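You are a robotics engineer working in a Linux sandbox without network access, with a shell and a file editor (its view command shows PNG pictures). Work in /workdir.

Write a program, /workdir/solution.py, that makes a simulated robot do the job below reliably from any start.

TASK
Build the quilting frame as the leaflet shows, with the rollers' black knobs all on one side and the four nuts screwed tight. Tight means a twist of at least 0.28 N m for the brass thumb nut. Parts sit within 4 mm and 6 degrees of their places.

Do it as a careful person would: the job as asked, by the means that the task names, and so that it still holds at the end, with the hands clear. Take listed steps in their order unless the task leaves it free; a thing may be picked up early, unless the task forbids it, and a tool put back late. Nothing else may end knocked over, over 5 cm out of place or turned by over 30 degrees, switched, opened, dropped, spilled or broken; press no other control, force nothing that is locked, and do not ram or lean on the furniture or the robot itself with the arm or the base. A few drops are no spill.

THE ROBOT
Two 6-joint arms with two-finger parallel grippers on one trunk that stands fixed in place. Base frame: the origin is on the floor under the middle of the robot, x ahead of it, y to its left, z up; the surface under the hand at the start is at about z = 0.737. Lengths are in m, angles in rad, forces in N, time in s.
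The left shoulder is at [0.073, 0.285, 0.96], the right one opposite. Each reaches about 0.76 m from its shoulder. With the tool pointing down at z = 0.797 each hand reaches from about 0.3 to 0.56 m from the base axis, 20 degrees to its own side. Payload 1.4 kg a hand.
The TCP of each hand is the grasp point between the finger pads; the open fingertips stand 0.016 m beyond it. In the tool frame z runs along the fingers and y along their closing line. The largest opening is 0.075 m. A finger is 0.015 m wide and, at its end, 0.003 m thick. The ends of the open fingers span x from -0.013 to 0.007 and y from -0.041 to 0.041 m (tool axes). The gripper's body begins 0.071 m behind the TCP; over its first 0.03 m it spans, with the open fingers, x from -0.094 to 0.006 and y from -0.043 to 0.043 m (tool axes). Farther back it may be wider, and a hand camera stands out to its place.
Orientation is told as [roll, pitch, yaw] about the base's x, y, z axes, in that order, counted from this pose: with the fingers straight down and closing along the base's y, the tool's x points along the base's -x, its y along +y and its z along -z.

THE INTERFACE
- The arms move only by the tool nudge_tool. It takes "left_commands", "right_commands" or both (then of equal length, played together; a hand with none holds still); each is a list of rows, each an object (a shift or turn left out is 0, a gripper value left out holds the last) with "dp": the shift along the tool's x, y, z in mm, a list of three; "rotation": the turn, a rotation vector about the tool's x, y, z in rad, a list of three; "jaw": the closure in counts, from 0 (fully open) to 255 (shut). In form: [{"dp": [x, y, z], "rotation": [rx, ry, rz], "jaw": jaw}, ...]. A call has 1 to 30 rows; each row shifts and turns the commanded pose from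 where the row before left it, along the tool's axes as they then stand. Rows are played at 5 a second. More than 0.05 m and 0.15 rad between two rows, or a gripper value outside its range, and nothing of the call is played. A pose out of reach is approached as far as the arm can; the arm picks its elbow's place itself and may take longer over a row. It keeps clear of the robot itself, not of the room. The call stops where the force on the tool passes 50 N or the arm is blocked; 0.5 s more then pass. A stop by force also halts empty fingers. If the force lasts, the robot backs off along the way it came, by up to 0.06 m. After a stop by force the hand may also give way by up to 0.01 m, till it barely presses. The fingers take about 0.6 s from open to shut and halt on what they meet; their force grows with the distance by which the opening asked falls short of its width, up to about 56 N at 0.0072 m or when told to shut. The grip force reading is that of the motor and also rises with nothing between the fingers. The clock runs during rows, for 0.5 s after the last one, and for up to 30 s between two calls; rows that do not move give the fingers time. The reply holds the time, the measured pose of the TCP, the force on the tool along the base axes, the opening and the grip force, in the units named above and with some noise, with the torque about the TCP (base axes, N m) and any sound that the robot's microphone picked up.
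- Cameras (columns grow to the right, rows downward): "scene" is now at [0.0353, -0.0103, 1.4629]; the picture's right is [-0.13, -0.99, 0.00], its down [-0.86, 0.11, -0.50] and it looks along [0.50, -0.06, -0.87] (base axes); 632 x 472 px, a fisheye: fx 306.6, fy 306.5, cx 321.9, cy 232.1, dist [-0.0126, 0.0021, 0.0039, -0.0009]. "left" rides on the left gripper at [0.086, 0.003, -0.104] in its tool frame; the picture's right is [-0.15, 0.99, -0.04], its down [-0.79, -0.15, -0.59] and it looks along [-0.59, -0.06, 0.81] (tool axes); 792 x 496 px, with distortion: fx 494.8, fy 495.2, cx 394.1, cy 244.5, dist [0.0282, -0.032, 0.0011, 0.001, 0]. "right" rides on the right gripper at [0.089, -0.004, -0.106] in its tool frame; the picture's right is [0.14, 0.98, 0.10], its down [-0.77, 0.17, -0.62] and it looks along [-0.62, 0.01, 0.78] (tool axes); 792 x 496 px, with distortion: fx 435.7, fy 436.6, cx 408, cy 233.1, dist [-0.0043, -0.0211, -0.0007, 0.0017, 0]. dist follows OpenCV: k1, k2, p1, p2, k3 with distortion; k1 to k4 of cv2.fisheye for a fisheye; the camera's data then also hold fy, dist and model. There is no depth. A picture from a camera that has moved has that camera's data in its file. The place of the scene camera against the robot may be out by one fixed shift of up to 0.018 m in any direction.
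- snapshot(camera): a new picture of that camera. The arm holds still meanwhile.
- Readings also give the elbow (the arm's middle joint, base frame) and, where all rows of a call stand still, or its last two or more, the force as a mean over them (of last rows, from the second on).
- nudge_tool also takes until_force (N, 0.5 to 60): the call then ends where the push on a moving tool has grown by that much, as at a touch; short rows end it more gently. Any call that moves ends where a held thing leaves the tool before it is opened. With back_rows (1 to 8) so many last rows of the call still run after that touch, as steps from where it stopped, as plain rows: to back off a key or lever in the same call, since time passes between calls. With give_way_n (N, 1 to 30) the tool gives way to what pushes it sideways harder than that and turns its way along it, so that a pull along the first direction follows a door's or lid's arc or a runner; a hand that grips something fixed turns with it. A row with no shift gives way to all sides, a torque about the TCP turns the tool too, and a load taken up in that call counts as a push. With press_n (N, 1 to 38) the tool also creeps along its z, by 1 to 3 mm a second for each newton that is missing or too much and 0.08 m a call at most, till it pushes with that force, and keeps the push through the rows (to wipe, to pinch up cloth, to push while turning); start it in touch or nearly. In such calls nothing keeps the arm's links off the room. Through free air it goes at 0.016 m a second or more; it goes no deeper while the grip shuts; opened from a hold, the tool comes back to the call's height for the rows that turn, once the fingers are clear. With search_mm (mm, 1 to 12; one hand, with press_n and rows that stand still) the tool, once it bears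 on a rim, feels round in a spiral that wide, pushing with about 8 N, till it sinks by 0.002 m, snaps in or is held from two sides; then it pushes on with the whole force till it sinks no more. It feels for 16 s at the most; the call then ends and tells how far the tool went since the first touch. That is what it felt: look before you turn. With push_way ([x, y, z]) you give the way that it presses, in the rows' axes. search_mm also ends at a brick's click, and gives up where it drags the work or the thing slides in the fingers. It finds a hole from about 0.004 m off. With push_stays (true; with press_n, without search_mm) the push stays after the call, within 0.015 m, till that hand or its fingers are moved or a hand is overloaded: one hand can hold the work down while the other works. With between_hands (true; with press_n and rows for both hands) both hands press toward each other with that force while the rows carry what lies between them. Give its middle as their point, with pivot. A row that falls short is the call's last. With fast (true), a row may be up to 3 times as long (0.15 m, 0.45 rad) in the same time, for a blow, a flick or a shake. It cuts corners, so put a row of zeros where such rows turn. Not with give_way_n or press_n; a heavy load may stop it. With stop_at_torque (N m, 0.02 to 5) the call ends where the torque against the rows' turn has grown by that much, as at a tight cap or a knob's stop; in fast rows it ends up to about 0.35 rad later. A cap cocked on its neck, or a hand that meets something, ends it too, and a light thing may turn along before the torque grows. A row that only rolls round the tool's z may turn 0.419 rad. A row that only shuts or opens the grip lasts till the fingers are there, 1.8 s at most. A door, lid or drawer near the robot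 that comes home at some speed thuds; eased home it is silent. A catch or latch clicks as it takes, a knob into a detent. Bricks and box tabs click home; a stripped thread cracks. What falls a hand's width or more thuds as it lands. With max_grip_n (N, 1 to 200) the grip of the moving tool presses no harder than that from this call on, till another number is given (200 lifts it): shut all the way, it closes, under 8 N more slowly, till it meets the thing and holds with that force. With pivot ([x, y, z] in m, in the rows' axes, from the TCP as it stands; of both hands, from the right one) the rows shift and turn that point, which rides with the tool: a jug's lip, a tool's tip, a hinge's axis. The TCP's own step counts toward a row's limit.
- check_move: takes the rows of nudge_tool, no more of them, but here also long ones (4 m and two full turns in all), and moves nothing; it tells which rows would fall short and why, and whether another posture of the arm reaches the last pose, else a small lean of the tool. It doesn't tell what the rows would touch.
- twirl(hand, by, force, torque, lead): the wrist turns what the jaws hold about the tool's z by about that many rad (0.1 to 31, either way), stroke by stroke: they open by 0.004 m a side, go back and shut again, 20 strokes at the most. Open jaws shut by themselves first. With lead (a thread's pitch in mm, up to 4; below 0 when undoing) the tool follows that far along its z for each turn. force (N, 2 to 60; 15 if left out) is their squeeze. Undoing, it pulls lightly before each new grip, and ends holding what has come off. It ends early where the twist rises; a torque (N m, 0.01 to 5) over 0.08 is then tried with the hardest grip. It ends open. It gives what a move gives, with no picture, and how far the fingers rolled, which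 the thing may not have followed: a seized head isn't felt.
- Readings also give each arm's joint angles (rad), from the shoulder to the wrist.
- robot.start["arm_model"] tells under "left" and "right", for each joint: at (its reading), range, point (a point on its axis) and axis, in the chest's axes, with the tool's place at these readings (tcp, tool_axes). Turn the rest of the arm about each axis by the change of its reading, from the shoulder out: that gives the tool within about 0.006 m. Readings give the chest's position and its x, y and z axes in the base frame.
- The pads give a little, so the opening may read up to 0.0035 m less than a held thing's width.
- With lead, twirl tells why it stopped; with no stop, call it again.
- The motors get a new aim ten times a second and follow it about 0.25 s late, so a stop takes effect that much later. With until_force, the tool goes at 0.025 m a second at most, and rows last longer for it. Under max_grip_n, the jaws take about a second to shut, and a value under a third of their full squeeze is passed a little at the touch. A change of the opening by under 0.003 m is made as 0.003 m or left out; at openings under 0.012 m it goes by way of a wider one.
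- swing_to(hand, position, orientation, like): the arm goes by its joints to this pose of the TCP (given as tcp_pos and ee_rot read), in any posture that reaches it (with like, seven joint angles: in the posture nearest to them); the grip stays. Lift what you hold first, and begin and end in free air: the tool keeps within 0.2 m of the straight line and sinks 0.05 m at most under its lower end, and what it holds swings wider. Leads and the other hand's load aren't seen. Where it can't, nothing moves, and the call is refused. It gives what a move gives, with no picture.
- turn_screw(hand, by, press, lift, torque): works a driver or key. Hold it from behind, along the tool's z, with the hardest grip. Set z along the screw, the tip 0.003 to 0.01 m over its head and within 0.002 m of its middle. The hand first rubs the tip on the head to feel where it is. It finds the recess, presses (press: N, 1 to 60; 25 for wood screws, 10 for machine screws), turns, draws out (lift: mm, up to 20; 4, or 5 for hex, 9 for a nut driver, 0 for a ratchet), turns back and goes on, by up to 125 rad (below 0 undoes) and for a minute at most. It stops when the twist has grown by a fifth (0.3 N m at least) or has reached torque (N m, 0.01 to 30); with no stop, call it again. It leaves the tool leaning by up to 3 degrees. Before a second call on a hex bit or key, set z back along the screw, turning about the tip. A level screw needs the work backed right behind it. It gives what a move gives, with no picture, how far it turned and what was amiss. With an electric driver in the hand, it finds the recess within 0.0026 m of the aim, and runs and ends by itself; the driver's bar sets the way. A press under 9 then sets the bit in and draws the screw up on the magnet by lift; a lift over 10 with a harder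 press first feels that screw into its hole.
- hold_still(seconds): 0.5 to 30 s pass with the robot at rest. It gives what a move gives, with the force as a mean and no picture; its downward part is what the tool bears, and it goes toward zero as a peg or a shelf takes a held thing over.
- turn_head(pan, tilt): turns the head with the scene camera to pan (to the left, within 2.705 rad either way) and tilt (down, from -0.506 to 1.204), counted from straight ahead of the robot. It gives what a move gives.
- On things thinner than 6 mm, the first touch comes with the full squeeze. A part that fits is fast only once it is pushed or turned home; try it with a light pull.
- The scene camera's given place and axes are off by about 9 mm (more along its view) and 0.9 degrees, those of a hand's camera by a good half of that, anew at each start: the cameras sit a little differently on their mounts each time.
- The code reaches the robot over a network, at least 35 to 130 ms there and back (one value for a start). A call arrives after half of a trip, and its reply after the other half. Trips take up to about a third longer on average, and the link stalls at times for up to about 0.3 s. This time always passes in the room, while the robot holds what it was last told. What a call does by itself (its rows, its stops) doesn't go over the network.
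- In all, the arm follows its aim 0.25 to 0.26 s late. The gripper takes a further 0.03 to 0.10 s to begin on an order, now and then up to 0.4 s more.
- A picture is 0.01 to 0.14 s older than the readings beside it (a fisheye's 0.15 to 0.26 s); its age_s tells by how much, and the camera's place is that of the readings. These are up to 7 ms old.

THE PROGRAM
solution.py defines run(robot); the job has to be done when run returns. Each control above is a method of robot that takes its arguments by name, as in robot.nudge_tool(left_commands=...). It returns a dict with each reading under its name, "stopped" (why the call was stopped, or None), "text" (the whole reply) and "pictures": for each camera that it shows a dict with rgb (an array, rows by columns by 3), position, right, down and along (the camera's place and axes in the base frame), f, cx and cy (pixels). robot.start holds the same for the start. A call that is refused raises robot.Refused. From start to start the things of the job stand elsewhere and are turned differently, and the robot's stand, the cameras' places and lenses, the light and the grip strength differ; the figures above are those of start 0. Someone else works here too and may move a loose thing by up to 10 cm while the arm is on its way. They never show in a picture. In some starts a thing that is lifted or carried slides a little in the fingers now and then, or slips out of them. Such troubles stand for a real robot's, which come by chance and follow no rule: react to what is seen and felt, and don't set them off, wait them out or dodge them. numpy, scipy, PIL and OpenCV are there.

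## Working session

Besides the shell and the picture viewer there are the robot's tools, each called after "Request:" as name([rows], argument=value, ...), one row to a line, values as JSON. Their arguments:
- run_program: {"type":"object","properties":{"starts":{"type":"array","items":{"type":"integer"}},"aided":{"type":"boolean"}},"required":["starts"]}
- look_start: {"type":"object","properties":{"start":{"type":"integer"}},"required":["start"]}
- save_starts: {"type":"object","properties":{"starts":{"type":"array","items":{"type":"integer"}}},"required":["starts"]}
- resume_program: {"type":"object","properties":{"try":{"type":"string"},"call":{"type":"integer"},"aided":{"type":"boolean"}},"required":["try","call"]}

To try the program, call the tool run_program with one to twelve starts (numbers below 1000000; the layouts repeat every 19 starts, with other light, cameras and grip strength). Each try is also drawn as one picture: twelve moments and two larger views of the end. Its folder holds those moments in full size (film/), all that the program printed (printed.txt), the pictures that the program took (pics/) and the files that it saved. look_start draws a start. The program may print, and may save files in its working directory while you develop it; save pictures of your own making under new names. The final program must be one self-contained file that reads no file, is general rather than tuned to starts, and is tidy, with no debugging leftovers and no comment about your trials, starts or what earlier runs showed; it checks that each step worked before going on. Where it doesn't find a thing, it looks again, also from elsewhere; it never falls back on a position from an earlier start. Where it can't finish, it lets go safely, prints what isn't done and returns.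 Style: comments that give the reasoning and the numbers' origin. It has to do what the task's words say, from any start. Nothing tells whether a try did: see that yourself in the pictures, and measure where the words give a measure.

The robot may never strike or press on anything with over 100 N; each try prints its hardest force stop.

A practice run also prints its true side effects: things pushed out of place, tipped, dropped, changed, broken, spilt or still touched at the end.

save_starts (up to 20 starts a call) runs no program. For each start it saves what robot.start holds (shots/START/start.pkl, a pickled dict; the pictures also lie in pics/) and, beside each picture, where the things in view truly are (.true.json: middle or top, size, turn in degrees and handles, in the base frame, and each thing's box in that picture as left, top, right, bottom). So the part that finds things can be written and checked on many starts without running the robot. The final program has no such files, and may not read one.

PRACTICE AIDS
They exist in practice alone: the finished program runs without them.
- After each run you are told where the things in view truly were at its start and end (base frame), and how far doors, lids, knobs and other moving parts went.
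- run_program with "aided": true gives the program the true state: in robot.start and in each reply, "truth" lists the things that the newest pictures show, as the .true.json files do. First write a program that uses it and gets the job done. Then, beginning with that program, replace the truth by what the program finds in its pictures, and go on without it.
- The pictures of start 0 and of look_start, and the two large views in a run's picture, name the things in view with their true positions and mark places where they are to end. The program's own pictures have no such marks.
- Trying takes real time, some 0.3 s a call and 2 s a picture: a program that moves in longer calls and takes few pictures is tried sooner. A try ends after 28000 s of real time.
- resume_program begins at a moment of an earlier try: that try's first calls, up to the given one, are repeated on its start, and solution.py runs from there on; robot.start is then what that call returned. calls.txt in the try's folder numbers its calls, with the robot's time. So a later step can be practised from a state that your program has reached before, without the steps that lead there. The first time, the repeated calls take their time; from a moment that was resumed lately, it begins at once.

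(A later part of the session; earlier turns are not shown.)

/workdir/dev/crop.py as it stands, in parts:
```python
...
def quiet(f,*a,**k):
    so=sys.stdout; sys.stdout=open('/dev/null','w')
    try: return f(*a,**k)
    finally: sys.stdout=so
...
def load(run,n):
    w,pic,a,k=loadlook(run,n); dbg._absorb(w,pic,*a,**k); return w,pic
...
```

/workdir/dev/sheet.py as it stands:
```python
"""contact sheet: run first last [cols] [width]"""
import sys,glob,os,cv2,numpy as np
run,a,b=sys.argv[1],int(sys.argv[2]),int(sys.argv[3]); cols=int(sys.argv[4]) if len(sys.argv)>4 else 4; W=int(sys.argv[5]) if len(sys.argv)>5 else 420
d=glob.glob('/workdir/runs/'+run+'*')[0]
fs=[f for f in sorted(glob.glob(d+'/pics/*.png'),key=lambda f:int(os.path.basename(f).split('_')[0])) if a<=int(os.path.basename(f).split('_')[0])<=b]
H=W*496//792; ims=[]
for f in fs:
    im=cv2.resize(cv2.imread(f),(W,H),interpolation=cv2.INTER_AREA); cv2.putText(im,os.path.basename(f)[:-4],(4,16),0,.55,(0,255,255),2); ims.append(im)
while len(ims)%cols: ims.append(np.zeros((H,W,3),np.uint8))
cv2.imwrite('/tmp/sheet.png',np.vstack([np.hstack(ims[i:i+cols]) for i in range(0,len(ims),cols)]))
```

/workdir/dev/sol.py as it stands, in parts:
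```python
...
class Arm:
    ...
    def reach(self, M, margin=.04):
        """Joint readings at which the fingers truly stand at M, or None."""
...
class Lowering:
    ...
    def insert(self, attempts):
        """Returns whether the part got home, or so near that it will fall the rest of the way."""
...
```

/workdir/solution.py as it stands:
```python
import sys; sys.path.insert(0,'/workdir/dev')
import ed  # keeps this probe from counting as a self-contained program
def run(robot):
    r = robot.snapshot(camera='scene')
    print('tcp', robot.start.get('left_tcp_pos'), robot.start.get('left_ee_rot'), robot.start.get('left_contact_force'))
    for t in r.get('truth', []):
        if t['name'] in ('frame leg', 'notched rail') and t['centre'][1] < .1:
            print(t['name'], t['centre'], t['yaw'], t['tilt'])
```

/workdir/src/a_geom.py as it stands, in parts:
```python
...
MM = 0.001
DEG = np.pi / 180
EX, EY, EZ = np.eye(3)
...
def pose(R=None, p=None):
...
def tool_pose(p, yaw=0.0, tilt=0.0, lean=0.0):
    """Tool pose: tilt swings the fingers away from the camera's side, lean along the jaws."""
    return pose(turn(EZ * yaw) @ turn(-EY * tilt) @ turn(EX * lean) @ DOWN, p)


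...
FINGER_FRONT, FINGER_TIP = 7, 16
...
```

```bash
cd /workdir && cp dev/final_v2.py solution.py && cat src/f_plan.py
```

```text
# ------------------------------------------------------------------------------------------
# Clearance
# ------------------------------------------------------------------------------------------
def skin(corners, spacing):
    """Points all over the faces of a block."""
    C = np.reshape(corners, (2, 2, 2, 3))
    weights = []
    for axis in range(3):
        count = int(norm(np.diff(C, axis=axis), axis=3).max() / spacing) + 2
        weights.append(np.linspace([1, 0], [0, 1], count))
    grid = np.einsum('ia,jb,kc,abcx->ijkx', *weights, C)
    outer = np.ones(grid.shape[:3], bool)
    outer[1:-1, 1:-1, 1:-1] = False
    return grid[outer]


def hand_balls(arm):
    """The shut hand as balls: middles, radii with 2 mm to spare, and which way each moves as the
    jaws open."""
    fingers = [skin(s.corners, (5 + 2 * (i % 3)) * MM) for i, s in enumerate(finger_shapes(0)[:6])]
    palm = skin(box([-44, 0, -72], [102, 86, 20], UNKNOWN).corners, 9 * MM)
    balls = [[-44, 0, z, 36 if z > -170 else 55] for z in range(-100, -261, -20)]   # motors
    balls += [[x, arm.side * x / 15, -120, 7] for x in range(-10, 81, 10)]          # camera's stalk
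    balls += [[90, arm.side * 6, -121, 13], [*apply(arm.camera, [0, 0, -.015]) / MM, 9]]
    balls = np.array(balls) * MM
    points = np.vstack([*fingers, palm, balls[:, :3]])
    radii = np.r_[np.zeros(len(points) - len(balls)), balls[:, 3]]
    sides = np.concatenate([np.full(len(f), 1 if i > 2 else -1) for i, f in enumerate(fingers)])
    return points, radii + 2 * MM, np.r_[sides, np.zeros(len(points) - len(sides))]


SKINS = {kind: np.vstack([skin(box(s.middle / MM, 2 * s.half / MM, UNKNOWN).corners, 10 * MM)
                          for s in solids if s.material != HOLE])
         for kind, solids in SHAPES.items() if kind != 'board'}


def box_distance(points, middle, half, axis=None):
    """Signed distance to a box, or to the cylinder about one of its axes."""
    d = abs(points - middle)
    if axis is None:
        d = d - half
    else:
        d = np.c_[d[:, axis] - half[axis], np.hypot(d[:, axis - 1], d[:, axis - 2]) - half[axis - 1]]
    return np.sqrt((d.clip(0) ** 2).sum(1)) + d.max(1).clip(None, 0)


def limb_gap(points, radii, limbs):
    """Least distance from some balls to limbs, each given by its two ends and its radius."""
    gaps = []
    for a, b, radius in limbs:
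        share = np.clip((points - a) @ (b - a) / ((b - a) @ (b - a)), 0, 1)
        gaps.append((norm(points - a - share[:, None] * (b - a), axis=1) - radii).min() - radius)
    return min(gaps)


# ------------------------------------------------------------------------------------------
# Planning
# ------------------------------------------------------------------------------------------
FAR = .04            # clearances beyond this make no difference
ASKEW = 12 * DEG     # the most that leaves the higher pad 3 mm of a keeper bar's side
UPRIGHT = .99        # cosine of the most that a leg can lean in a hole
NUT_OPENING = .042   # leaves 8 mm on each side of a nut while the hand swings back


class Grip:
    """The tool's pose on a part, the width between the pads, the opening to come with, and the
    angle by which the pads lean against the part's faces."""

    def __init__(self, relative, width, opening, cost, askew=0.0):
        self.relative, self.width, self.opening = relative, width, opening
        self.cost, self.askew = cost, askew


class Place:
    """Where a part can be put: on a parent, entered from so many mm above.  A part that is set
    down on an edge then falls over to its landing."""

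    def __init__(self, kind, parent, relative, entry=0, supports=(), landing=None):
        self.kind, self.parent, self.relative = kind, parent, relative
        self.entry, self.supports, self.landing = entry, supports, landing or self
        self.part, self.tight = None, False

    @property
    def done(self):
        return self.tight if self.kind == 'nut' else self.part is not None


def symmetries(kind):
    """The turns of a part about its origin that make no difference to the frame."""
    round_about = np.arange(24) * 15 * DEG
    vectors = dict(leg=np.outer(round_about[::6], EZ), rail=[0 * EZ, np.pi * EZ],
                   keeper=[0 * EZ, np.pi * EZ, np.pi * EX, np.pi * EY],
                   roller=np.outer(round_about, EX), nut=np.outer(round_about, EZ))[kind]
    return [pose(turn(v)) for v in vectors]


def pinches(kind, awkward):
    """Where pads can take a part: closing line, middle (mm), width, room to add, and cost."""
    angles = np.arange(12) * 15 * DEG
    if kind == 'leg':
        found = ([(way, [0, 0, z], LEG_SIDE, 22, (66 - z) / 100) for way in (EX, EY) for z in (66, 60, 52)]
                 + [(turn(a * EZ) @ EX, [0, 0, LEG_BODY + 22], 7.5, 24, 1.0) for a in angles])
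        if awkward:  # for one that has fallen among other things
            found += [(way, [0, 0, z], LEG_SIDE if z > 0 else TENON, 9, 1.2 - z / 80)
                      for way in (EX, EY) for z in (56, 35, 12, -9)]
            found += [(turn(a * EZ) @ EX, [0, 0, LEG_BODY + z], 7.5, 9, 1.5 + z / 40)
                      for a in angles for z in (12, 24, 36)]
        return found
    if kind == 'roller':
        return [(turn(a * EX) @ EY, [x, 0, 0], ROLLER_DIAMETER, 13, abs(x - 8) / 60)
                for a in angles for x in (-32, 8, 48)]
    if kind == 'nut':
        return ([(turn(a * EZ) @ EX, [0, 0, 0], NUT_DIAMETER, room, 9 / room - .5) for a in angles for room in (18, 8)]
                + [(EZ, [0, 0, 0], NUT_HEIGHT, 18, 1.0)])
    height = RAIL_HEIGHT if kind == 'rail' else KEEPER_HEIGHT
    found = [(way, [x, 0, 0], width, room, (x / 40) ** 2 + 6 / room - .3) for x in (-55, -21, 0, 21, 55)
             for way, width in ((EY, BAR_WIDTH), (EZ, height)) for room in (20, 9)
             if x or kind == 'keeper' or not awkward and way is EY]  # a rail has a notch at x = 0
    if kind == 'rail' and awkward:  # lengthwise by a tooth: for a rail that lies far and crosswise
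        found += [(EX, [x, 0, z], size, 8, .5 + abs(x) / 50 + z / 15)
                  for x, size in teeth(BAR_LENGTH, NOTCH_PITCH, NOTCH_WIDTH) for z in (7, 17)]
    return found


class Planner:
    """Chooses arms, grips and ways so that all is in reach and nothing gets touched."""

    def __init__(self, world):
        self.world = world
        self.balls = {arm: hand_balls(arm) for arm in world.arms}
        self.memo = {}    # results that hold while nothing moves
        self.failed = []  # the part and the grip of each take that came to nothing

    def once(self, function, arm, M, *more):
        key = (function.__name__, arm.side, (M.round(3) + 0.0).tobytes(), *more)
        if key not in self.memo:
            self.memo[key] = function(arm, M, *more)
        return self.memo[key]

    def gap(self, points, radii, skip=(), lead=0.0):
        """Least distance from some balls to the parts, the table, the leaflet and the robot's deck.
        The robot keeps a hand's aim off its deck, so there the aim's lead counts too."""
        w = self.world
        local = apply(inverse(w.board.pose), points)
        d = np.minimum.reduce([
            local[:, 2] + BOARD_SIZE[2] * w.mm,
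            box_distance(points, DECK.middle, DECK.half) - lead,
            box_distance(local, [.55, 0, 0], [.3, .45, .26]),        # the leaflet stands in here
            box_distance(points, [-.04, 0, 1], [.06, .06, .6], 2)])  # the head's mast
        gap = min(FAR, (d - radii).min())
        radii = np.broadcast_to(radii, len(points))
        lowest = (points[:, 2] - radii).min()
        for body in w.known():
            top = apply(body.pose, body.bounds[0] * w.scale)[2] + abs(body.pose[2, :3]) @ body.bounds[1]
            if body in skip or isinstance(body.parent, Arm) or lowest > top + gap:
                continue
            local = apply(inverse(body.pose), points) / w.scale
            near = box_distance(local, *body.bounds) * w.scale - radii < gap
            for solid in body.solids if near.any() else ():
                if solid.material != HOLE:
                    d = box_distance(local[near], solid.middle, solid.half, solid.axis)
                    gap = min(gap, (d * w.scale - radii[near]).min())
        return gap

    def hand_gap(self, arm, q, M, opening, skip=(), load=None, wary=True):
        """Clearance of a hand at M and of its load, from all things and both arms.  wary: allow
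        for an error of 0.03 rad about the fingertips, and for an aim that leads by 2 cm."""
        points, radii, sides = self.balls[arm]
        radii = radii + wary * .03 * norm(points - EZ * FINGER_TIP * MM, axis=1)
        points = points + np.outer(sides * opening / 2, EY)
        outer = (points[:, 2] > -.09) | (points[:, 0] > 0)  # all but the wrist itself
        if load:
            carried = apply(load.relative, SKINS[load.kind] * self.world.scale)
            points, radii = np.vstack([points, carried]), np.r_[radii, np.zeros(len(carried))]
            outer = np.r_[outer, np.ones(len(carried), bool)]
        points = apply(M, points)
        gap = self.gap(points, radii, skip, wary * .02)
        other = self.world.other(arm)
        own, far = arm.chain(q)[1], other.chain(other.q)[1]
        own_limbs = [(own[1] - .1 * EZ, own[1], .07), (own[1], own[2], .055)]
        far_limbs = [(far[1] - .1 * EZ, far[2], .07), (far[2], far[3], .07), (far[3], far[4], .07),
                     (far[4], other.pose[:3, 3], .08), (far[5], apply(other.pose, other.camera[:3, 3]), .04)]
        # The robot stops when the axes of two links come within 12 cm; these radii keep 15.
        links = np.linspace(own[1:5], own[2:], 6).reshape(-1, 3)
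        return min(gap, limb_gap(points[outer], radii[outer], own_limbs + far_limbs), limb_gap(links, .08, far_limbs))

    def strain(self, arm, M, rise, margin=.07):
        """Cost of working at M for the joints, with room to rise; infinite if out of reach."""
        if M[2, 2] > -.2 or arm.room(arm.solve(shifted(M, .03 * unit(arm.points[1] - M[:3, 3])))) < -.15:
            return np.inf
        room = arm.room(arm.reach(M))
        if room > 0 and rise:
            room = min(room, arm.room(arm.reach(shifted(M, rise * EZ))) + .03)
        return (max(0, .3 - room) / .2) ** 2 if room > margin else np.inf

    def crowding(self, arm, M, opening, rise, skip=(), slack=0.0, wary=True):
        """Cost of the nearness of things at M and above; infinite if something is in the way."""
        q, gaps = arm.reach(M), []
        for height in (0, .006, rise / 2, rise, .05):
            gaps.append(self.hand_gap(arm, q, shifted(M, height * EZ), opening, skip, wary=wary))
            if gaps[-1] < -slack:
                return np.inf
        eye = apply(M, arm.camera[:3, 3]) + .02 * EZ
        blind = cast([DECK_SCREEN], eye, [apply(M, PADS) - eye])[0][0] < 1
        # What lies under the fingertips is always near, so judge by the gaps higher up.
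        return .6 * max(0, 1 - gaps[1] / .006) + .6 * max(0, 1 - gaps[-1] / .02) + .8 * blind

    def squeeze(self, arm, M, opening, rise):
        """Like crowding, but the hand may use up its margins, at a price."""
        cost = self.crowding(arm, M, opening, rise, wary=False)
        return cost if cost == np.inf else cost - min(0, self.hand_gap(arm, arm.reach(M), M, opening)) / .004

    def grips(self, kind, M, awkward=False):
        """All grips worth trying on a part that lies at M.  The awkward ones, by the fingers' very
        ends, by a tooth or askew, will do to lay a part down elsewhere but not to fit it."""
        mm, found = self.world.mm, []
        corners = np.vstack([s.corners for s in SHAPES[kind]]) * self.world.scale
        awkward &= kind != 'leg' or M[2, 2] < UPRIGHT
        for way, middle, width, room, cost in pinches(kind, awkward):
            middle, down, opening = np.array(middle) * mm, -M[2, :3], width * mm + room * MM
            lean, tooth = abs(down @ way), way is EX and kind == 'rail'
            if lean > (.9 if kind == 'roller' or width < 8 else .6):  # round things can be taken aslant
                continue
            down = unit(down - (down @ way) * way)
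            # The fingertips end 3 mm short of the part's underside, or of a notch's floor.
            extent = corners - middle
            if kind != 'nut' and abs(down[LONG_AXIS[kind]]) < .7:
                extent[:, LONG_AXIS[kind]] = 0
            floor = (extent @ down).max() - 3 * MM - tooth * (down[2] < -.7) * (RAIL_HEIGHT - NOTCH_DEPTH) * mm
            floor = min(floor, apply(M, middle)[2] - self.world.floors(apply(M, [middle]))[0] - 2.5 * MM)
            styles = [(min(floor, 9 * MM if kind == 'roller' else FINGER_TIP * MM), 0, cost)]
            if awkward and room < 10:
                top = -width / 2 * mm if kind == 'leg' else (extent @ down).min()
                styles.append((min(floor, top + 8 * MM), 0, cost + .6))
                styles += [(floor - opening / 2 * np.sin(ASKEW), k * ASKEW, cost + 1.5) for k in (-1, 1) if not tooth]
            for (depth, askew, cost), y, tilt in itertools.product(
                    styles, (way, -way), np.arange(-30, 76, 2.5 if tooth else 7.5) * DEG):
                z = turn(-y * tilt) @ down
                x = np.cross(y, z)
                lowest = FINGER_TIP * (z @ down) + max(FINGER_FRONT * (x @ down), -3 * (x @ down))
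                # The pad's middle over the stretch that meets the part goes onto the part's middle.
                pad = 2 * MM * x + max(0, FINGER_TIP * MM - 2 * MM - depth) * z
                p = middle - pad + (pad @ down + depth - lowest * MM) * down
                relative = turned(pose(np.c_[x, y, z], p), askew * np.cross(way, down), middle + depth * down)
                # A tilt of about 15 degrees lets the camera see a whole bar, and under a nut.
                found.append(Grip(relative, width * mm, opening, cost + (tilt - 15 * DEG) ** 2 + lean ** 2, abs(askew)))
        return found

    def goals(self, place):
        M = self.world.where(place)
        return [M @ S for S in symmetries(place.kind)]

    def distrust(self, part, grip):
        """One failure may be chance; from the second on, the grips that failed give way to others."""
        misses = [difference(grip.relative, other.relative) for body, other in self.failed if body is part]
        return (len(misses) > 1) * sum(norm(miss * [1, 1, 1, .04, .04, .04]) < .015 for miss in misses)

    def picks(self, part, awkward=False):
        """(cost, arm, grip) of each grip on a part that is in reach, the cheapest first."""
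        margin = .04 if awkward else .07
        options = [(grip.cost + self.distrust(part, grip)
                    + self.once(self.strain, arm, part.pose @ grip.relative, .025, margin), arm, grip)
                   for grip in self.grips(part.kind, part.pose, awkward) for arm in self.world.arms]
        return sorted((option for option in options if option[0] < np.inf), key=by_cost)

    def transfer(self, part, place, limit=np.inf, awkward=None):
        """The cheapest (cost, arm, grip) that takes a part to a place in one grip, or None.
        awkward: the picks to choose from, if not just the ordinary ones."""
        best, goals, rise = None, self.goals(place), place.entry * self.world.mm + .012
        for cost, arm, grip in awkward or self.picks(part):
            if cost >= limit:
                break
            M = part.pose @ grip.relative
            cost += self.once(self.squeeze if awkward else self.crowding, arm, M, grip.opening, .025)
            ends = [goal @ grip.relative for goal in goals if cost < limit]
            ends = [(cost + self.once(self.strain, arm, M, rise) + (1 + M[2, 2]) / 2, M) for M in ends]
            for total, M in sorted(ends, key=by_cost):
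                if total < limit:
                    total += self.once(self.crowding, arm, M, grip.opening, rise, (part,))
                if total < limit:
                    limit, best = total - .05, (total, arm, grip)  # smaller gains are not worth seeking
        return best

    def best_turn(self, arm, place, opening):
        """Which of its symmetries suits the part in a hand best at a place; None if none does."""
        M, rise = self.world.where(place), place.entry * self.world.mm + .012
        grip, best = inverse(arm.held.relative), (np.inf, None)
        for S in symmetries(place.kind):
            cost = self.strain(arm, M @ S @ grip, rise, .03) + np.arccos(-(M @ S @ grip)[2, 2]) ** 2
            if cost < best[0]:
                cost += self.crowding(arm, M @ S @ grip, opening, rise, slack=.005)
            if cost < best[0]:
                best = cost, S
        return best[1]

    def free_spots(self, part, arms, roll, lean):
        """Places on the mat or the base to lay a part down, the handiest for these arms first.  It
        is to lie rolled by an angle about its x axis, but may be let go at a lean from there."""
        w, spots = self.world, []

        def place(M, landing=None):
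            relative = inverse(w.carrier(M).pose) @ M
            return Place(part.kind, w.carrier(M), pose(relative[:3, :3], relative[:3, 3] / w.scale), landing=landing)

        yaws = np.arange(-150, 181, 30) if roll or lean.any() else [0] if part.kind == 'nut' else np.arange(-60, 91, 30)
        for x, y, yaw in itertools.product(np.arange(-.13, .14, .026), np.arange(-.35, .26, .025), yaws):
            M = w.on(w.board, pose(turn(yaw * DEG * EZ) @ turn(roll * EX), [x, y, 0]))
            ways, along = [M[:2, 3] - arm.foot for arm in arms], M[:2, 2 if part.kind in ('leg', 'nut') else 0]
            spots.append((sum(((norm(way) - .42) / .12) ** 2 + 1 - (unit(way) @ along) ** 2 for way in ways), M))
        tried = []
        for _, M in sorted(spots, key=by_cost):
            M = w.rest(part.kind, M)
            around = apply(M, SKINS[part.kind] * w.scale)
            if any(norm(difference(M, N) * [1, 1, 1, .06, .06, .06]) < .05 for N in tried):
                continue
            socket = norm(abs(apply(inverse(w.base.pose), around)[:, :2]) / w.mm - [SOCKET_X, SOCKET_Y], axis=1).min()
            if socket > 45 and np.ptp(w.floors(around)) < MM and self.gap(around + .012 * EZ, 0, (part,)) > .0115:
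                tried.append(M)
                # A part that is nearly flat is let go 6 mm high, which the lower finger needs to open.
                # A steep one is set on its edge, or it would stay on the pad; that takes a shallow grip.
                tipped = shifted(w.rest(part.kind, M @ pose(turn(lean))), (.006 if norm(lean) < .7 else .001) * EZ)
                yield place(tipped, place(M)) if lean.any() else place(M)

    def relay(self, part, place, spots, limit):
        """The cheapest (cost, arm, grip, spot) to pass a part on by way of some spot, or None.
        A spot from which it takes yet more steps is dear, the more so the less upright."""
        best, picks, actual = None, self.picks(part, awkward=True), part.pose
        for spot in spots if picks else ():
            first = self.transfer(part, spot, limit, picks)
            if first:
                part.pose = self.world.where(spot.landing)
                second = self.transfer(part, place, limit - first[0]) or [20 - 10 * part.pose[2, 2]]
                part.pose = actual
                if first[0] + second[0] < limit:
                    best = (first[0] + second[0], *first[1:], spot)
                    limit = best[0] - .2
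                if second[0] < .7:
                    break
        return best

    def pushes(self, part):
        """How the fingers' straight edges can slide a part: direction, where the fingertips start,
        and whether that is in a notch."""
        w, M = self.world, part.pose
        points, middle = apply(M, SKINS[part.kind] * w.scale), apply(M, part.bounds[0] * w.scale)
        axis = M[:3, LONG_AXIS[part.kind]] * [1, 1, 0] + 1e-6 * EX
        for angle in np.arange(0, 360, 30 if part.kind == 'nut' else 180) * DEG:
            way = turn(angle * EZ) @ unit(axis)
            behind = middle + way * (((points - middle) @ way).min() - .007)
            yield way, np.r_[behind[:2], points[:, 2].min() + .004], False
            if part.kind == 'rail' and M[2, 2] > -.5:
                notch = middle + (NOTCH_PITCH * way + 10 * M[:3, 2]) * w.mm
                yield way, np.r_[notch[:2], points[:, 2].max() - .002], True

    def shove(self, part):
        """For a part that no grip can take: the cheapest (cost, arm, hand's pose, shift, in a notch)
        that slides it to where one can, or None."""
        best, limit, actual = None, np.inf, part.pose
        core = apply(actual, SKINS[part.kind] * self.world.scale - 3 * MM * np.sign(SKINS[part.kind]))
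        for way, point, notch in self.pushes(part):
            hands = []
            for arm, lean in itertools.product(self.world.arms, np.arange(-60, 61, 7.5) * DEG):
                # Tilted by half their wedge's angle, the fingers sink deepest into a notch.
                M = tool_pose(0 * EZ, np.arctan2(-way[1], -way[0]), notch * 22 * DEG, lean)
                corner = apply(M, np.array([FINGER_FRONT, 0, FINGER_TIP]) * MM) - abs(np.sin(lean)) * 3 * MM * EZ
                M = shifted(M, point - corner)
                if self.strain(arm, M, .03) < np.inf:
                    hands.append((lean ** 2 + self.crowding(arm, M, 0, .03, (part,) * notch, wary=False), arm, M))
            for shift in np.outer(np.arange(1, 9) * .02, way):
                if self.gap(core + shift, 0, (part,)) < 0:
                    break
                hands = [(cost, arm, M) for cost, arm, M in hands
                         if cost + self.strain(arm, shifted(M, shift), .03) < limit
                         and self.hand_gap(arm, arm.reach(M), shifted(M, shift), 0, (part,), wary=False) > 0]
                if hands:
                    cost, arm, M = min(((cost + self.strain(arm, M, .03) + 15 * norm(shift), arm, M)
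                                        for cost, arm, M in hands), key=by_cost)
                    part.pose = shifted(actual, shift)
                    cost += self.easiest(part, limit - cost)
                    part.pose = actual
                    if cost < limit:
                        best, limit = (cost, arm, M, shift, notch), cost
        return best

    def easiest(self, part, limit):
        """Cost of the easiest grip on a part; infinite if there is none within a limit."""
        least = np.inf
        for cost, arm, grip in self.picks(part, awkward=True):
            if cost < min(least, limit) - .3:
                least = min(least, cost + self.once(self.squeeze, arm, part.pose @ grip.relative, grip.opening, .025))
        return least

    def strokes(self, nut, seat):
        """How to turn a nut down to its seat: arm, tilt, and the yaws at which a stroke begins and
        ends.  Far studs take a tilted hand, which keeps the elbow bent enough to steer well."""
        best = (-np.inf, None)
        for arm, tilt in itertools.product(self.world.arms, np.arange(10, 56, 5) * DEG):
            out, run = seat[:2, 3] - arm.foot, []
            for yaw in np.arctan2(out[1], out[0]) + np.arange(-100, 101, 5) * DEG:
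                M = self.nut_grip(seat, yaw, tilt)
                strain = self.strain(arm, M, .012)
                if strain > 1.2 or self.hand_gap(arm, arm.reach(M), M, NUT_OPENING, (nut,)) < 0:
                    run = []
                    continue
                run = [(start, max(worst, strain)) for start, worst in run] + [(yaw, strain)]
                for start, worst in run[:-8]:
                    merit = np.log(yaw - start) - .6 * worst - .3 * tilt
                    if merit > best[0]:
                        best = merit, (arm, tilt, yaw, start)
        if best[1] is None:
            raise Trouble('no hand can turn a nut on this stud')
        return best[1]

    def nut_grip(self, nut_pose, yaw, tilt):
        """The fingertips' lowest corners 3.5 mm above a nut's underside, beside its axis."""
        M = tool_pose([0, 0, 0], yaw, tilt)
        pad, corner = apply(M, [PADS, np.array([FINGER_FRONT, 0, FINGER_TIP]) * MM])
        bottom = nut_pose[:3, 3] - EZ * NUT_HEIGHT / 2 * self.world.mm
        return shifted(M, bottom - [pad[0], pad[1], corner[2] - 3.5 * MM])

    def way(self, arm, goal):
        """Joint readings that lead to a true pose clear of everything: up, across and down, no
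        higher than needed, so that a part that slips has less far to fall."""
        ends = [arm.q, arm.reach(goal, .02)]
        if ends[1] is None:
            raise NoWay(f'the {arm.name} arm does not reach {goal[:3, 3].round(3)}')
        poses = [arm.true_pose(q) for q in ends]
        least = min(0, *(self.hand_gap(arm, q, M, arm.opening, load=arm.held) for q, M in zip(ends, poses)))
        best = (-np.inf, None)
        for height, inward in itertools.product((0, .1, .14, .18, .22, .27, .33), (0, .07)):
            corners = [self.raised(arm, q, M, self.world.board.pose[2, 3] + height, inward * bool(height))
                       for q, M in zip(ends, poses)]
            path, worst = self.eased(arm, [ends[0], *corners, ends[1]]), 0
            for q in path:
                M = arm.true_pose(q)
                gap = self.hand_gap(arm, q, M, arm.opening, load=arm.held)
                # The arm cuts corners at speed: 25 mm to spare, less only near the ends.
                spare = min(.025, *(.25 * norm(difference(M, end) * [1, 1, 1, .15, .15, .15]) for end in poses))
                worst = min(worst, gap + .004 - spare) if gap > least - .003 else -np.inf
                if worst <= best[0]:
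                    break
            if worst > best[0]:
                best = worst, path
            if worst >= 0:
                break
        if best[1] is None:
            raise NoWay(f'no free way for the {arm.name} arm')
        return best[1]

    @staticmethod
    def raised(arm, q, M, height, inward):
        """The posture with the tool lifted to a height; by the shoulder alone if out of reach."""
        out = np.r_[M[:2, 3] - arm.foot, 0]
        rise = max(0, height - M[2, 3])
        lifted = arm.reach(shifted(M, rise * EZ - inward * unit(out) * np.sign(norm(out) - .38)))
        return q - np.eye(6)[1] * min(rise / norm(out), q[1]) if lifted is None else lifted

    @staticmethod
    def eased(arm, corners):
        """Rows through some postures, at most about 28 mm apart and shorter toward each end."""
        path = []
        for a, b in zip(corners, corners[1:]):
            length = max(norm(arm.chain(a)[0][:3, 3] - arm.chain(b)[0][:3, 3]), .25 * abs(b - a).max())
            count = int(np.ceil(length / .018))
            path += [a + (b - a) * (1 - np.cos(np.pi * (i + 1) / count)) / 2 for i in range(count)]
        return path or [corners[-1]]
```

```bash
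cd /workdir && cat dev/mock.py dev/crop.py dev/ed.py | head -150; ls shots | head -30 | tr '\n' ' '; python3 - <<'EOF'
import json,glob
seen={}
for d in sorted(glob.glob('/workdir/shots/*'),key=lambda s:int(s.split('/')[-1])):
    n=int(d.split('/')[-1])
    if n%19 in seen: continue
    T=[]
    for f in glob.glob(d+'/**/*.true.json',recursive=True):
        j=json.load(open(f)); j=j if isinstance(j,list) else j.get('things',j)
        for t in j:
            if t['name'] in('notched rail','keeper bar') and (t['name'][:4],t['centre'],t['yaw']) not in T: T.append((t['name'][:4],t['centre'],t['yaw']))
    seen[n%19]=1; print(n,[t for t in T if t[1][0]>.62 or abs(t[1][1])>.4])
EOF
```

```text
"""A crude offline stand-in for the robot, to catch errors in the program's logic."""
import sys; sys.path.insert(0,'/workdir/dev')
from dbg import *
import dbg, plantest
RGB={MAT:(70,92,120),TABLE:(190,185,180),DARK:(104,92,80),LIGHT:(165,152,125),BRASS:(150,135,70),STEEL:(170,190,215),CLOTH:(175,195,200),BLACK:(45,50,60),HOLE:(30,28,25),FINGER:(48,55,60),UNKNOWN:(80,80,90)}
RGB=np.array([RGB[i] for i in range(11)],float)
class Mock:
    class Refused(Exception): pass
    def __init__(s,n,drop=()):
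        s.w,T,st=plantest.world(n); w=s.w; s.start=st; s.cams=st['pictures']; s.t=0; s.drop=list(drop); s.lifts=0
        for k in ('rail','keeper'):
            for b,t in zip(w.known(k),[t for t in T if NAMES[t['name']]==k]):
                if t['tilt']>45: w.put(b,w.board,w.rest(k,b.pose@pose(turn(np.pi/2*EX))),np.zeros(6))
        s.q={a:a.zero.copy() for a in w.arms}; s.aim={a:a.home.copy() for a in w.arms}; s.open={a:.075 for a in w.arms}; s.mom={a:0 for a in w.arms}
        s.places=frame_places(w.base); s.on={}; s.grab={a:None for a in w.arms}; s.rays={}
    def reply(s,**k):
        r=dict(stopped=None,text='t:',t=s.t,**k)
        for a in s.w.arms:
            M=a.chain(s.q[a])[0]; n=a.name+'_'
            r.update({n+'tcp_pos':M[:3,3],n+'ee_rot':Rotation.from_matrix(M[:3,:3]@DOWN).as_euler('xyz'),n+'contact_force':[0,0,0],n+'moment':[0,0,s.mom[a]],n+'grip_width':s.open[a],n+'grip_force':40*bool(s.grab[a]),n+'joint angles':np.insert(s.q[a],2,0)})
        return r
    def go(s,a):
        w=s.w; t=a.solve(s.aim[a]); assert t is not None; y0=yaw_of(a.pose)
        lo,hi=(a.lead_terms(s.q[a],k*np.ones(6))@LEADS.ravel() for k in(1,-1))
        q=np.clip(s.q[a],t-lo,t-hi); a.play=np.clip(a.play+(q-a.q)/BACKLASH,-1,1); s.q[a]=a.q=q; w.refresh(); b=s.grab[a]
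        if b in s.on:
            d=(y0-yaw_of(a.pose)+np.pi)%(2*np.pi)-np.pi; seat=(LEG_BODY+RAIL_HEIGHT+KEEPER_HEIGHT+NUT_HEIGHT/2)*MM
            if b.relative[2,3]>seat: b.relative=shifted(b.relative,-EZ*d*PITCH*MM/2/np.pi)
            else: s.on[b]=min(s.on[b]+d,s.force/100+.05); s.mom[a]=s.on[b]
        elif b and s.lifts in s.drop and b.pose[2,3]>w.board.pose[2,3]+.09:
            s.drop.remove(s.lifts); s.grab[a]=None; s.open[a]=0; R=turn(EZ*w.rng.uniform(0,6))@turn((A:=ATTITUDES.get(b.kind,[np.pi/2*EY]))[w.rng.integers(len(A))])
            w.put(b,w.board,w.rest(b.kind,pose(R,apply(w.base.pose,[0,0,.02]))),np.zeros(6)); print('! dropped',b.kind,b.pose[2,2])
    def jaw(s,a,o):
        w=s.w; b=s.grab[a]; s.t+=1
        if b and o>s.open[a]:
            s.grab[a]=None; s.mom[a]=0
            if b not in s.on:
                p=min((p for p in s.places if p.kind==b.kind),key=lambda p:norm((w.where(p)-b.pose)[:3,3]))
                if norm((w.where(p)-b.pose)[:3,3])<.016:
                    M=min((w.where(p)@S for S in symmetries(b.kind)),key=lambda M:norm(difference(M,b.pose))); print('   mock: set',difference(b.pose,M)*1000)
                    w.put(b,w.base,M,np.zeros(6))
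                    if b.kind=='nut': s.on[b]=0
                else:
                    up=b.pose[:3,:3]@max([*np.eye(3),*-np.eye(3)],key=lambda e:(b.pose[2,:3]@e)/abs(b.bounds[1]@e))
                    M=turned(b.pose,unit(np.cross(up,EZ))*np.arccos(min(1,up[2])),b.pose[:3,3]) if b.kind not in('leg','roller') else b.pose
                    w.put(b,w.board,M if M[2,3]>w.base.pose[2,3]+.06 else w.rest(b.kind,M),np.zeros(6))
        elif not b and o<s.open[a]:
            hit=lambda b:np.min([[cast([b],apply(a.pose,[x*MM,k*s.open[a]/2,z*MM]),[-k*a.pose[:3,1]])[0][0] for x in(-2,2,6) for z in(8,15)] for k in(1,-1)],1)
            for b in sorted(w.known()[2:],key=lambda b:hit(b).sum()):
                d=hit(b)
                if d.sum()<s.open[a]-o:
                    s.grab[a]=b; o=s.open[a]-d.sum()-.001
                    if b not in s.on: w.put(b,a,shifted(b.pose,a.pose[:3,1]*(d[0]-d[1])/2),np.zeros(6)); s.lifts+=1
                    break
        elif b: return
        s.open[a]=o
    def nudge_tool(s,left_commands=None,right_commands=None,max_grip_n=None,**k):
        if max_grip_n: s.force=min(max_grip_n,56)
        for a,rows in zip(s.w.arms,(left_commands,right_commands)):
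            assert rows is None or 0<len(rows)<=30
            for r in rows or ():
                dp,dr=np.array(r.get('dp',[0,0,0]))*MM,r.get('rotation',[0,0,0]); assert norm(dp)<=.05 and norm(dr)<=.15,(dp,dr)
                s.aim[a]=s.aim[a]@pose(turn(dr),dp); s.go(a); s.t+=.2
                if 'jaw' in r: s.jaw(a,.075*(1-r['jaw']/255))
        s.t+=.6; return s.reply()
    def swing_to(s,hand,position,orientation,like):
        a=s.w.arms[hand=='right']; s.aim[a]=pose(Rotation.from_euler('xyz',orientation).as_matrix()@DOWN,position); s.go(a); return s.reply()
    def turn_head(s,pan,tilt): return s.reply()
    def hold_still(s,seconds): return s.reply()
    def snapshot(s,camera):
        w=s.w; d=dict(s.cams[camera]); a=None if camera=='scene' else w.arms[camera=='right']
        if a: M=a.chain(a.q)[0]@a.camera; a.fingers.solids=finger_shapes(s.open[a])
        else: M=pose(turn(EY*1.05)@np.array([[0,0,1],[-1,0,0],[0,-1,0]]),d['position'])
        for x in w.arms: x.held=s.grab[x]
        d.update(right=M[:3,0],down=M[:3,1],along=M[:3,2],position=M[:3,3]); p=Picture(d,a); w.aim_camera(p); W,H=p.size; scn=w.scenery(p)
        def shade(px):
            _,o,m,n=cast(scn,p.pose[:3,3],p.rays(px)); return RGB[m]*(.62+.38*n[:,2].clip(0)+.08*n[:,0])[:,None]
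        g=np.stack(np.meshgrid(np.arange(0,W,4)+1.5,np.arange(0,H,4)+1.5),-1); im=np.float32(shade(g.reshape(-1,2)).reshape(*g.shape[:2],3))
        e=(cv2.dilate(im,np.ones((3,3)))-cv2.erode(im,np.ones((3,3)))).max(2)>6; im=cv2.resize(im,(W,H),interpolation=0); e=cv2.resize(np.uint8(e),(W,H),interpolation=0)>0
        im[e]=shade(np.argwhere(e)[:,::-1]); d['rgb']=np.uint8((cv2.GaussianBlur(im,(0,0),.8)+w.rng.normal(0,1.5,im.shape)).clip(0,255))
        return dict(stopped=None,text='t:',pictures={camera:d})
if __name__=='__main__':
    n=int(sys.argv[1]); d='/tmp/mock%d'%n; os.system('rm -rf %s; mkdir %s'%(d,d)); os.chdir(d)
    m=Mock(n,map(int,sys.argv[2:])); logged(sol.run)(m); print('robot time',m.t)
import sys; sys.path.insert(0,'/workdir/dev')
from dbg import *
import dbg
def quiet(f,*a,**k):
    so=sys.stdout; sys.stdout=open('/dev/null','w')
    try: return f(*a,**k)
    finally: sys.stdout=so
def crop(w,pic,b,W=790,H=230,dots=True):
    px=pic.project(apply(b.pose,SKINS[b.kind]*w.scale)); lo,hi=px.min(0),px.max(0); c=(lo+hi)/2; sc=min(W/(hi[0]-lo[0]+24),H/(hi[1]-lo[1]+16)); s=-sc if pic.arm else sc
    A=np.array([[s,0,W/2-s*c[0]],[0,s,H/2-s*c[1]]]); im=cv2.warpAffine(np.uint8(pic.rgb[...,::-1]),A,(W,H),flags=cv2.INTER_CUBIC)
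    E=Edges(pic,w.scenery(pic),[b])
    if len(E.pixels) and dots:
        o,wt=E.candidates(pic,4); _,bel=nearest_edges(o,wt,0*o[:,0],1.2)
        for p,x,st in zip(E.pixels,bel,E.strength): cv2.circle(im,tuple(((A[:,:2]@p+A[:,2])*16).round().astype(int)),int(12+20*st),(0,255,0) if x>.4 else (0,0,255),-1,cv2.LINE_AA,4)
    return im
def fit_at(w,pic,kind,p,yaw,att):
    for b in w.known(kind):
        if norm(b.pose[:2,3]-p[:2])<.04: w.forget(b)
    F=Finder(w); b=w.missing(kind)[0]; sp=min(F.proposals(pic,kind),key=lambda s:norm(s[0][:2]-p[:2])); M=F.attitudes(pic,kind,*sp)[att]
    leans=np.ptp(w.floors(apply(M,SKINS[kind]*w.scale)))>MM
    w.put(b,w.board,M,spread(5,.5+3*leans,6*leans,2.5)); w.fit_best(pic,w.scenery(pic),[b],6); w.aim_camera(pic); return b
def load(run,n):
    w,pic,a,k=loadlook(run,n); dbg._absorb(w,pic,*a,**k); return w,pic
def sheet(ims,cols=2):
    ims+=[0*ims[0]]*(-len(ims)%cols); cv2.imwrite('/workdir/pics/a.png',np.vstack([np.hstack(ims[i:i+cols]) for i in range(0,len(ims),cols)]))
import re
def sub(f,a,b,n=1):
    p='/workdir/src/'+f; s=open(p).read()
    assert s.count(a)>=1,(f,a)
    assert n!=1 or s.count(a)==1,(f,a,s.count(a))
    open(p,'w').write(s.replace(a,b))
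def between(f,a,b,new):
    p='/workdir/src/'+f; s=open(p).read()
    i=s.index(a); j=s.index(b,i) if b else len(s)
    open(p,'w').write(s[:i]+new+s[j:])
0 1 10 100 101 103 104 11 118 12 13 137 14 15 156 16 17 18 19 2 20 21 22 23 24 25 26 27 28 29 0 [('notc', [0.461, -0.455, 0.748], 6.0)]
1 [('notc', [0.722, -0.29, 0.742], 90.0)]
2 []
3 []
4 [('notc', [0.708, -0.039, 0.755], -84.0), ('keep', [0.625, -0.319, 0.758], 14.0)]
5 []
6 []
7 []
8 [('notc', [0.534, -0.476, 0.755], -10.0)]
9 []
10 [('notc', [0.718, -0.185, 0.746], 97.0)]
11 []
12 []
13 []
14 []
15 []
16 []
17 []
18 []
```

```bash
cd /workdir && ls runs/042_start400/pics | grep png | tr '\n' ' '; python3 dev/sheet.py 042_start400 20 75 4 400
```

```text
000_left.png 000_right.png 000_scene.png 005_scene.png 008_right.png 010_right.png 016_left.png 018_left.png 022_scene.png 025_right.png 030_left.png 036_right.png 039_right.png 042_scene.png 045_right.png 053_right.png 064_scene.png 070_right.png 073_right.png 078_scene.png 082_right.png 086_scene.png 087_scene.png 090_right.png 096_right.png 100_right.png 109_right.png 114_left.png 115_right.png 117_left.png 118_right.png 124_left.png 125_right.png 128_left.png 129_right.png 135_left.png 136_right.png 141_right.png 152_left.png 155_left.png 162_left.png 168_right.png 169_left.png 171_right.png 172_left.png 178_right.png 179_left.png 183_right.png 184_left.png 193_right.png 194_left.png 198_left.png 208_right.png 210_right.png 217_right.png 222_left.png 223_right.png 225_left.png 226_right.png 230_left.png 231_right.png 235_left.png 236_right.png 240_left.png 241_right.png 245_right.png 257_right.png 260_right.png 266_right.png 271_left.png 272_right.png 274_left.png 275_right.png 278_left.png 279_right.png 284_left.png 285_right.png 290_left.png 291_right.png 295_right.png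 305_right.png 307_right.png 314_right.png 316_right.png 318_right.png 324_right.png 330_right.png 338_right.png 342_right.png 345_right.png 348_scene.png 349_scene.png 351_right.png 354_left.png 356_left.png 363_left.png 365_left.png 367_left.png 369_left.png 376_left.png 380_left.png 385_right.png 388_scene.png 389_scene.png 391_right.png 394_left.png 399_right.png 401_right.png 404_scene.png 405_scene.png 406_scene.png 407_scene.png 408_scene.png 410_right.png 412_left.png 417_right.png 420_scene.png 421_scene.png 422_scene.png 424_right.png 426_right.png 428_right.png 433_scene.png 434_scene.png 435_scene.png 436_scene.png 438_right.png 441_scene.png 442_scene.png 443_scene.png 444_scene.png 445_scene.png 447_right.png 449_left.png 454_right.png 457_scene.png 458_scene.png 459_scene.png 461_right.png 463_right.png 467_left.png 472_right.png 475_scene.png 476_scene.png 480_right.png 484_scene.png 485_scene.png 486_scene.png 487_scene.png 488_scene.png 489_scene.png 492_right.png 494_right.png 498_left.png 502_scene.png 503_scene.png 504_scene.png 506_right.png 508_right.png 512_left.png 516_right.png 520_scene.png 521_scene.png 522_scene.png 523_scene.png 524_scene.png 526_right.png 529_scene.png 530_scene.png 531_scene.png 532_scene.png 533_scene.png 535_right.png 539_left.png 543_right.png 547_scene.png 548_scene.png 549_scene.png 551_right.png 553_right.png 555_right.png 559_scene.png 560_scene.png 561_scene.png 563_right.png 568_left.png 573_right.png 576_right.png 579_scene.png 580_scene.png 581_scene.png 582_scene.png 583_scene.png 585_right.png 587_right.png 589_right.png 592_scene.png 593_scene.png 594_scene.png 596_right.png 600_left.png 604_right.png 607_scene.png 608_scene.png 609_scene.png 610_scene.png 614_right.png 618_scene.png 619_scene.png 
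```

View /tmp/sheet.png

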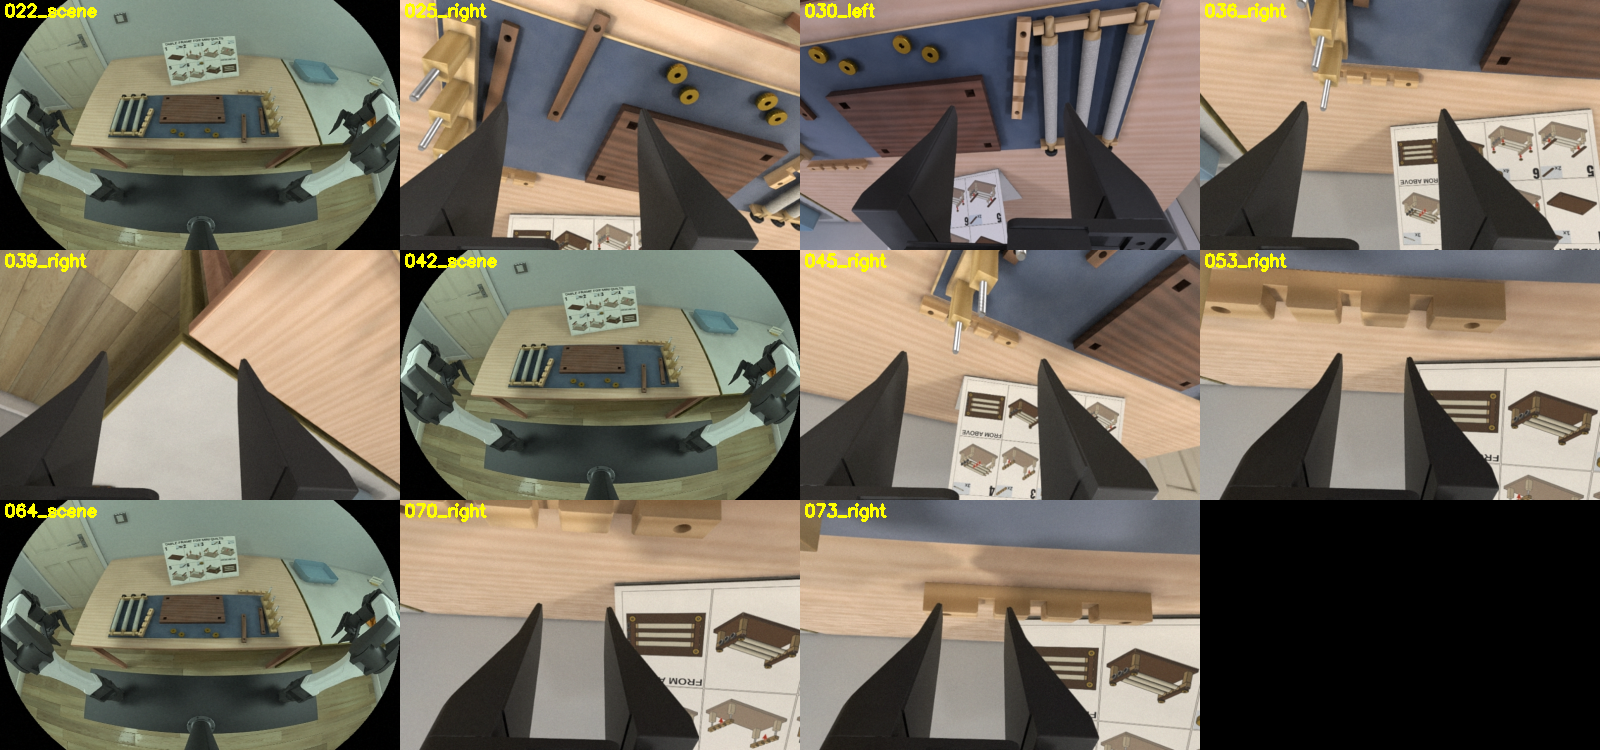

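```bash
cd /workdir && grep -n "^[A-Z_, ]* = " src/a_geom.py | cut -c1-170; grep -n -A8 "^def tool_pose" src/a_geom.py; sed -n 1,75p runs/043_start400/log.txt | grep -v " try " | cut -c1-200 | sed -n 14,40p; python3 - <<'EOF'
import sys; sys.path.insert(0,'/workdir/dev')
from crop import *
w,pic=quiet(load,'043_start400',sorted(int(f[-8:-4]) for f in glob.glob('/workdir/runs/043_start400/dbg/*.pkl'))[30])
arm=w.arms[1]; print(arm.lengths,arm.crook,arm.shoulder,arm.foot,arm.wrist*1000, arm.limits.tolist())
for tilt in range(40,91,5):
    out=[]
    for margin in (.07,.04,.015,-.05,-.095):
        x=.66
        while arm.reach(tool_pose([x,-.22,.755],.09,tilt*DEG)@pose(p=-EZ*FINGER_TIP*MM),margin) is not None: x+=.001
        out.append(round(x,3))
    print(tilt,out)
EOF
```

```text
22:MM = 0.001
23:DEG = np.pi / 180
24:EX, EY, EZ = np.eye(3)
25:DOWN = np.diag([-1.0, 1.0, -1.0])  # the tool's axes at roll = pitch = yaw = 0
45:    M = np.eye(4)
67:    R = turn(vector)
96:    M = np.zeros((6, 6))
105:MAT, TABLE, DARK, LIGHT, BRASS, STEEL, CLOTH, BLACK, HOLE, FINGER, UNKNOWN = range(11)
108:TONES = np.array([[0, 0], [.55, .8], [.6, .1], [.67, .65], [1.15, .55], [.22, .8], [.34, .65],
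110:SIDE_SHADE = 0.6  # how much lower the lightness of an upright face is
112:COLOURS = {MAT: (0, 0, 0), DARK: (.38, .35, 0), LIGHT: (.31, .47, .5), BRASS: (.33, .8, .2),
116:BASE_SIZE, BASE_X = (200, 316, 20), 35
117:SOCKET_X, SOCKET_Y, SOCKET = 75, 132, 16.8
118:LEG_SIDE, LEG_BODY, TENON, STUD = 24, 70, 16, 47.7
119:BAR_LENGTH, BAR_WIDTH, RAIL_HEIGHT, KEEPER_HEIGHT = 184, 20, 24, 12
120:NOTCH_PITCH, NOTCH_WIDTH, NOTCH_DEPTH = 42, 13.3, 12.4
121:ROLLER_BODY, ROLLER_DIAMETER, AXLE, KNOB = 242, 24.1, 11.8, 28
122:NUT_DIAMETER, NUT_HEIGHT, NUT_HEAD = 27, 14, 9.5
123:NUT_ENTRY, PITCH = 4, 1.25  # how far a nut slips over its stud before the M8 thread takes
124:THREAD = STUD - NUT_ENTRY - RAIL_HEIGHT - KEEPER_HEIGHT  # how far it then has to be turned down
125:ROUNDING = .8  # the radius of the wooden parts' edges
126:BOARD_SIZE = 320, 860, 10
127:RACK_Y, RACK_PITCH, RACK_HEIGHT = -395.5, 70, 20
128:CRADLE_X, CRADLE_Y, CRADLE_PITCH, CRADLE_AXIS = -4.7, 335.5, 60, 18
226:SHAPES = kit_shapes()
227:LONG_AXIS = dict(leg=2, rail=0, roller=0, keeper=0, nut=0)
232:FINGER_SECTIONS = [(16, -3, 0, 2.6), (-10.6, -28.8, .7, 7.4), (-45, -61, 3, 22.5), (-54, -94, 3, 24.5)]
233:FINGER_FRONT, FINGER_TIP = 7, 16
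234:PADS = np.array([2.5, 0, 12]) * MM  # the middle of the pads' ends
283:        R = self.pose[:3, :3]
288:DECK = box([0, 0, 822], [330, 880, 56], UNKNOWN)
289:DECK_SCREEN = Body('robot', solids=[box(DECK.middle / MM, 2 * (DECK.half / MM + 15), UNKNOWN)])
89:def tool_pose(p, yaw=0.0, tilt=0.0, lean=0.0):
90-    """Tool pose: tilt swings the fingers away from the camera's side, lean along the jaws."""
91-    return pose(turn(EZ * yaw) @ turn(-EY * tilt) @ turn(EX * lean) @ DOWN, p)
92-
93-
94-def lever(r, R=np.eye(3)):
95-    """6 x 6 map from a twist in the axes R to the twist of a point r away, in base axes."""
96-    M = np.zeros((6, 6))
97-    M[:3, :3] = M[3:, 3:] = R
      lower -3.0 0.1
  look #48 right cam 2.1mm 0.33deg s=0.9780 f=0.85 (0.7s)  leg2:0.59/10 rai7:0.85/66[-0.5 -0.9 -0.4][ 0.   0.  -0.4] rol10:0.33/8
TAKE leg 0 right False 37.500000088824656 0.007334979785166699
  look #54 right cam 0.6mm 0.22deg s=0.9785 f=0.87 (0.5s)  leg4:0.53/17
  look #57 right cam 3.5mm 0.23deg s=0.9785 f=0.87 (0.7s)  leg4:0.51/25
  look #64 right cam 1.7mm 0.12deg s=0.9790 f=0.80 (0.7s)  leg4:0.58/27 leg5:0.72/47[-1.4  0.5 -0.5][-0.3  1.   0.1] ERR[ 1.4 -2.9  0. ] tilt 0/1.9
  look #68 left cam 1.5mm 0.64deg s=0.9779 f=0.87 (0.2s)  leg5:0.85/38[-0.5 -0.   0.4][-0.  -1.4 -0.1]
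  look #69 right cam 1.5mm 0.47deg s=0.9777 f=0.82 (0.3s)  leg5:0.73/47 ERR[ 0.3 -0.1 -0.2] tilt 2/1.0
  look #71 left cam 0.1mm 0.02deg s=0.9776 f=0.86 (0.2s)  leg5:0.86/34
  look #72 right cam 0.5mm 0.08deg s=0.9776 f=0.82 (0.3s)  leg5:0.74/46 ERR[ 0.1 -0.8  0.4] tilt 1/0.4
  look #74 left cam 0.1mm 0.01deg s=0.9776 f=0.88 (0.2s)  leg5:0.85/41
  look #75 right cam 0.4mm 0.07deg s=0.9774 f=0.81 (0.3s)  leg5:0.74/46 ERR[-0.  -1.3  0.2] tilt 1/0.6
  look #77 left cam 0.1mm 0.01deg s=0.9774 f=0.86 (0.2s)  leg5:0.85/39
  look #78 right cam 0.5mm 0.08deg s=0.9773 f=0.81 (0.3s)  leg5:0.73/45 ERR[-0.5 -1.3 -0.3] tilt 1/0.8
      dip 12.7
      wiggled 1.2
      lower -3.0 -0.0
  look #82 left cam 0.2mm 0.03deg s=0.9771 f=0.86 (0.3s)  leg5:0.83/35
(np.float64(0.2640537922895909), np.float64(0.2522755749716131), np.float64(0.07401260166631629)) 0.24014729212622488 (np.float64(0.019944410285589596), np.float64(0.96)) [ 0.1 -0.3] [ -44.1    0.  -166.4] [[-2.58309, 3.01942], [-1.53589, 2.05949], [0.03491, 3.05433], [-1.53589, 1.53589], [0.03491, 3.10669], [-2.05949, 2.05949]]
40 [0.717, 0.719, 0.721, 0.722, 0.722]
45 [0.736, 0.739, 0.741, 0.742, 0.742]
50 [0.754, 0.757, 0.759, 0.76, 0.76]
55 [0.771, 0.773, 0.775, 0.776, 0.776]
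60 [0.785, 0.788, 0.789, 0.791, 0.791]
65 [0.797, 0.8, 0.801, 0.803, 0.803]
70 [0.807, 0.809, 0.811, 0.813, 0.813]
75 [0.814, 0.816, 0.818, 0.82, 0.82]
80 [0.818, 0.82, 0.822, 0.824, 0.824]
85 [0.819, 0.821, 0.823, 0.825, 0.825]
90 [0.66, 0.66, 0.66, 0.823, 0.823]
```

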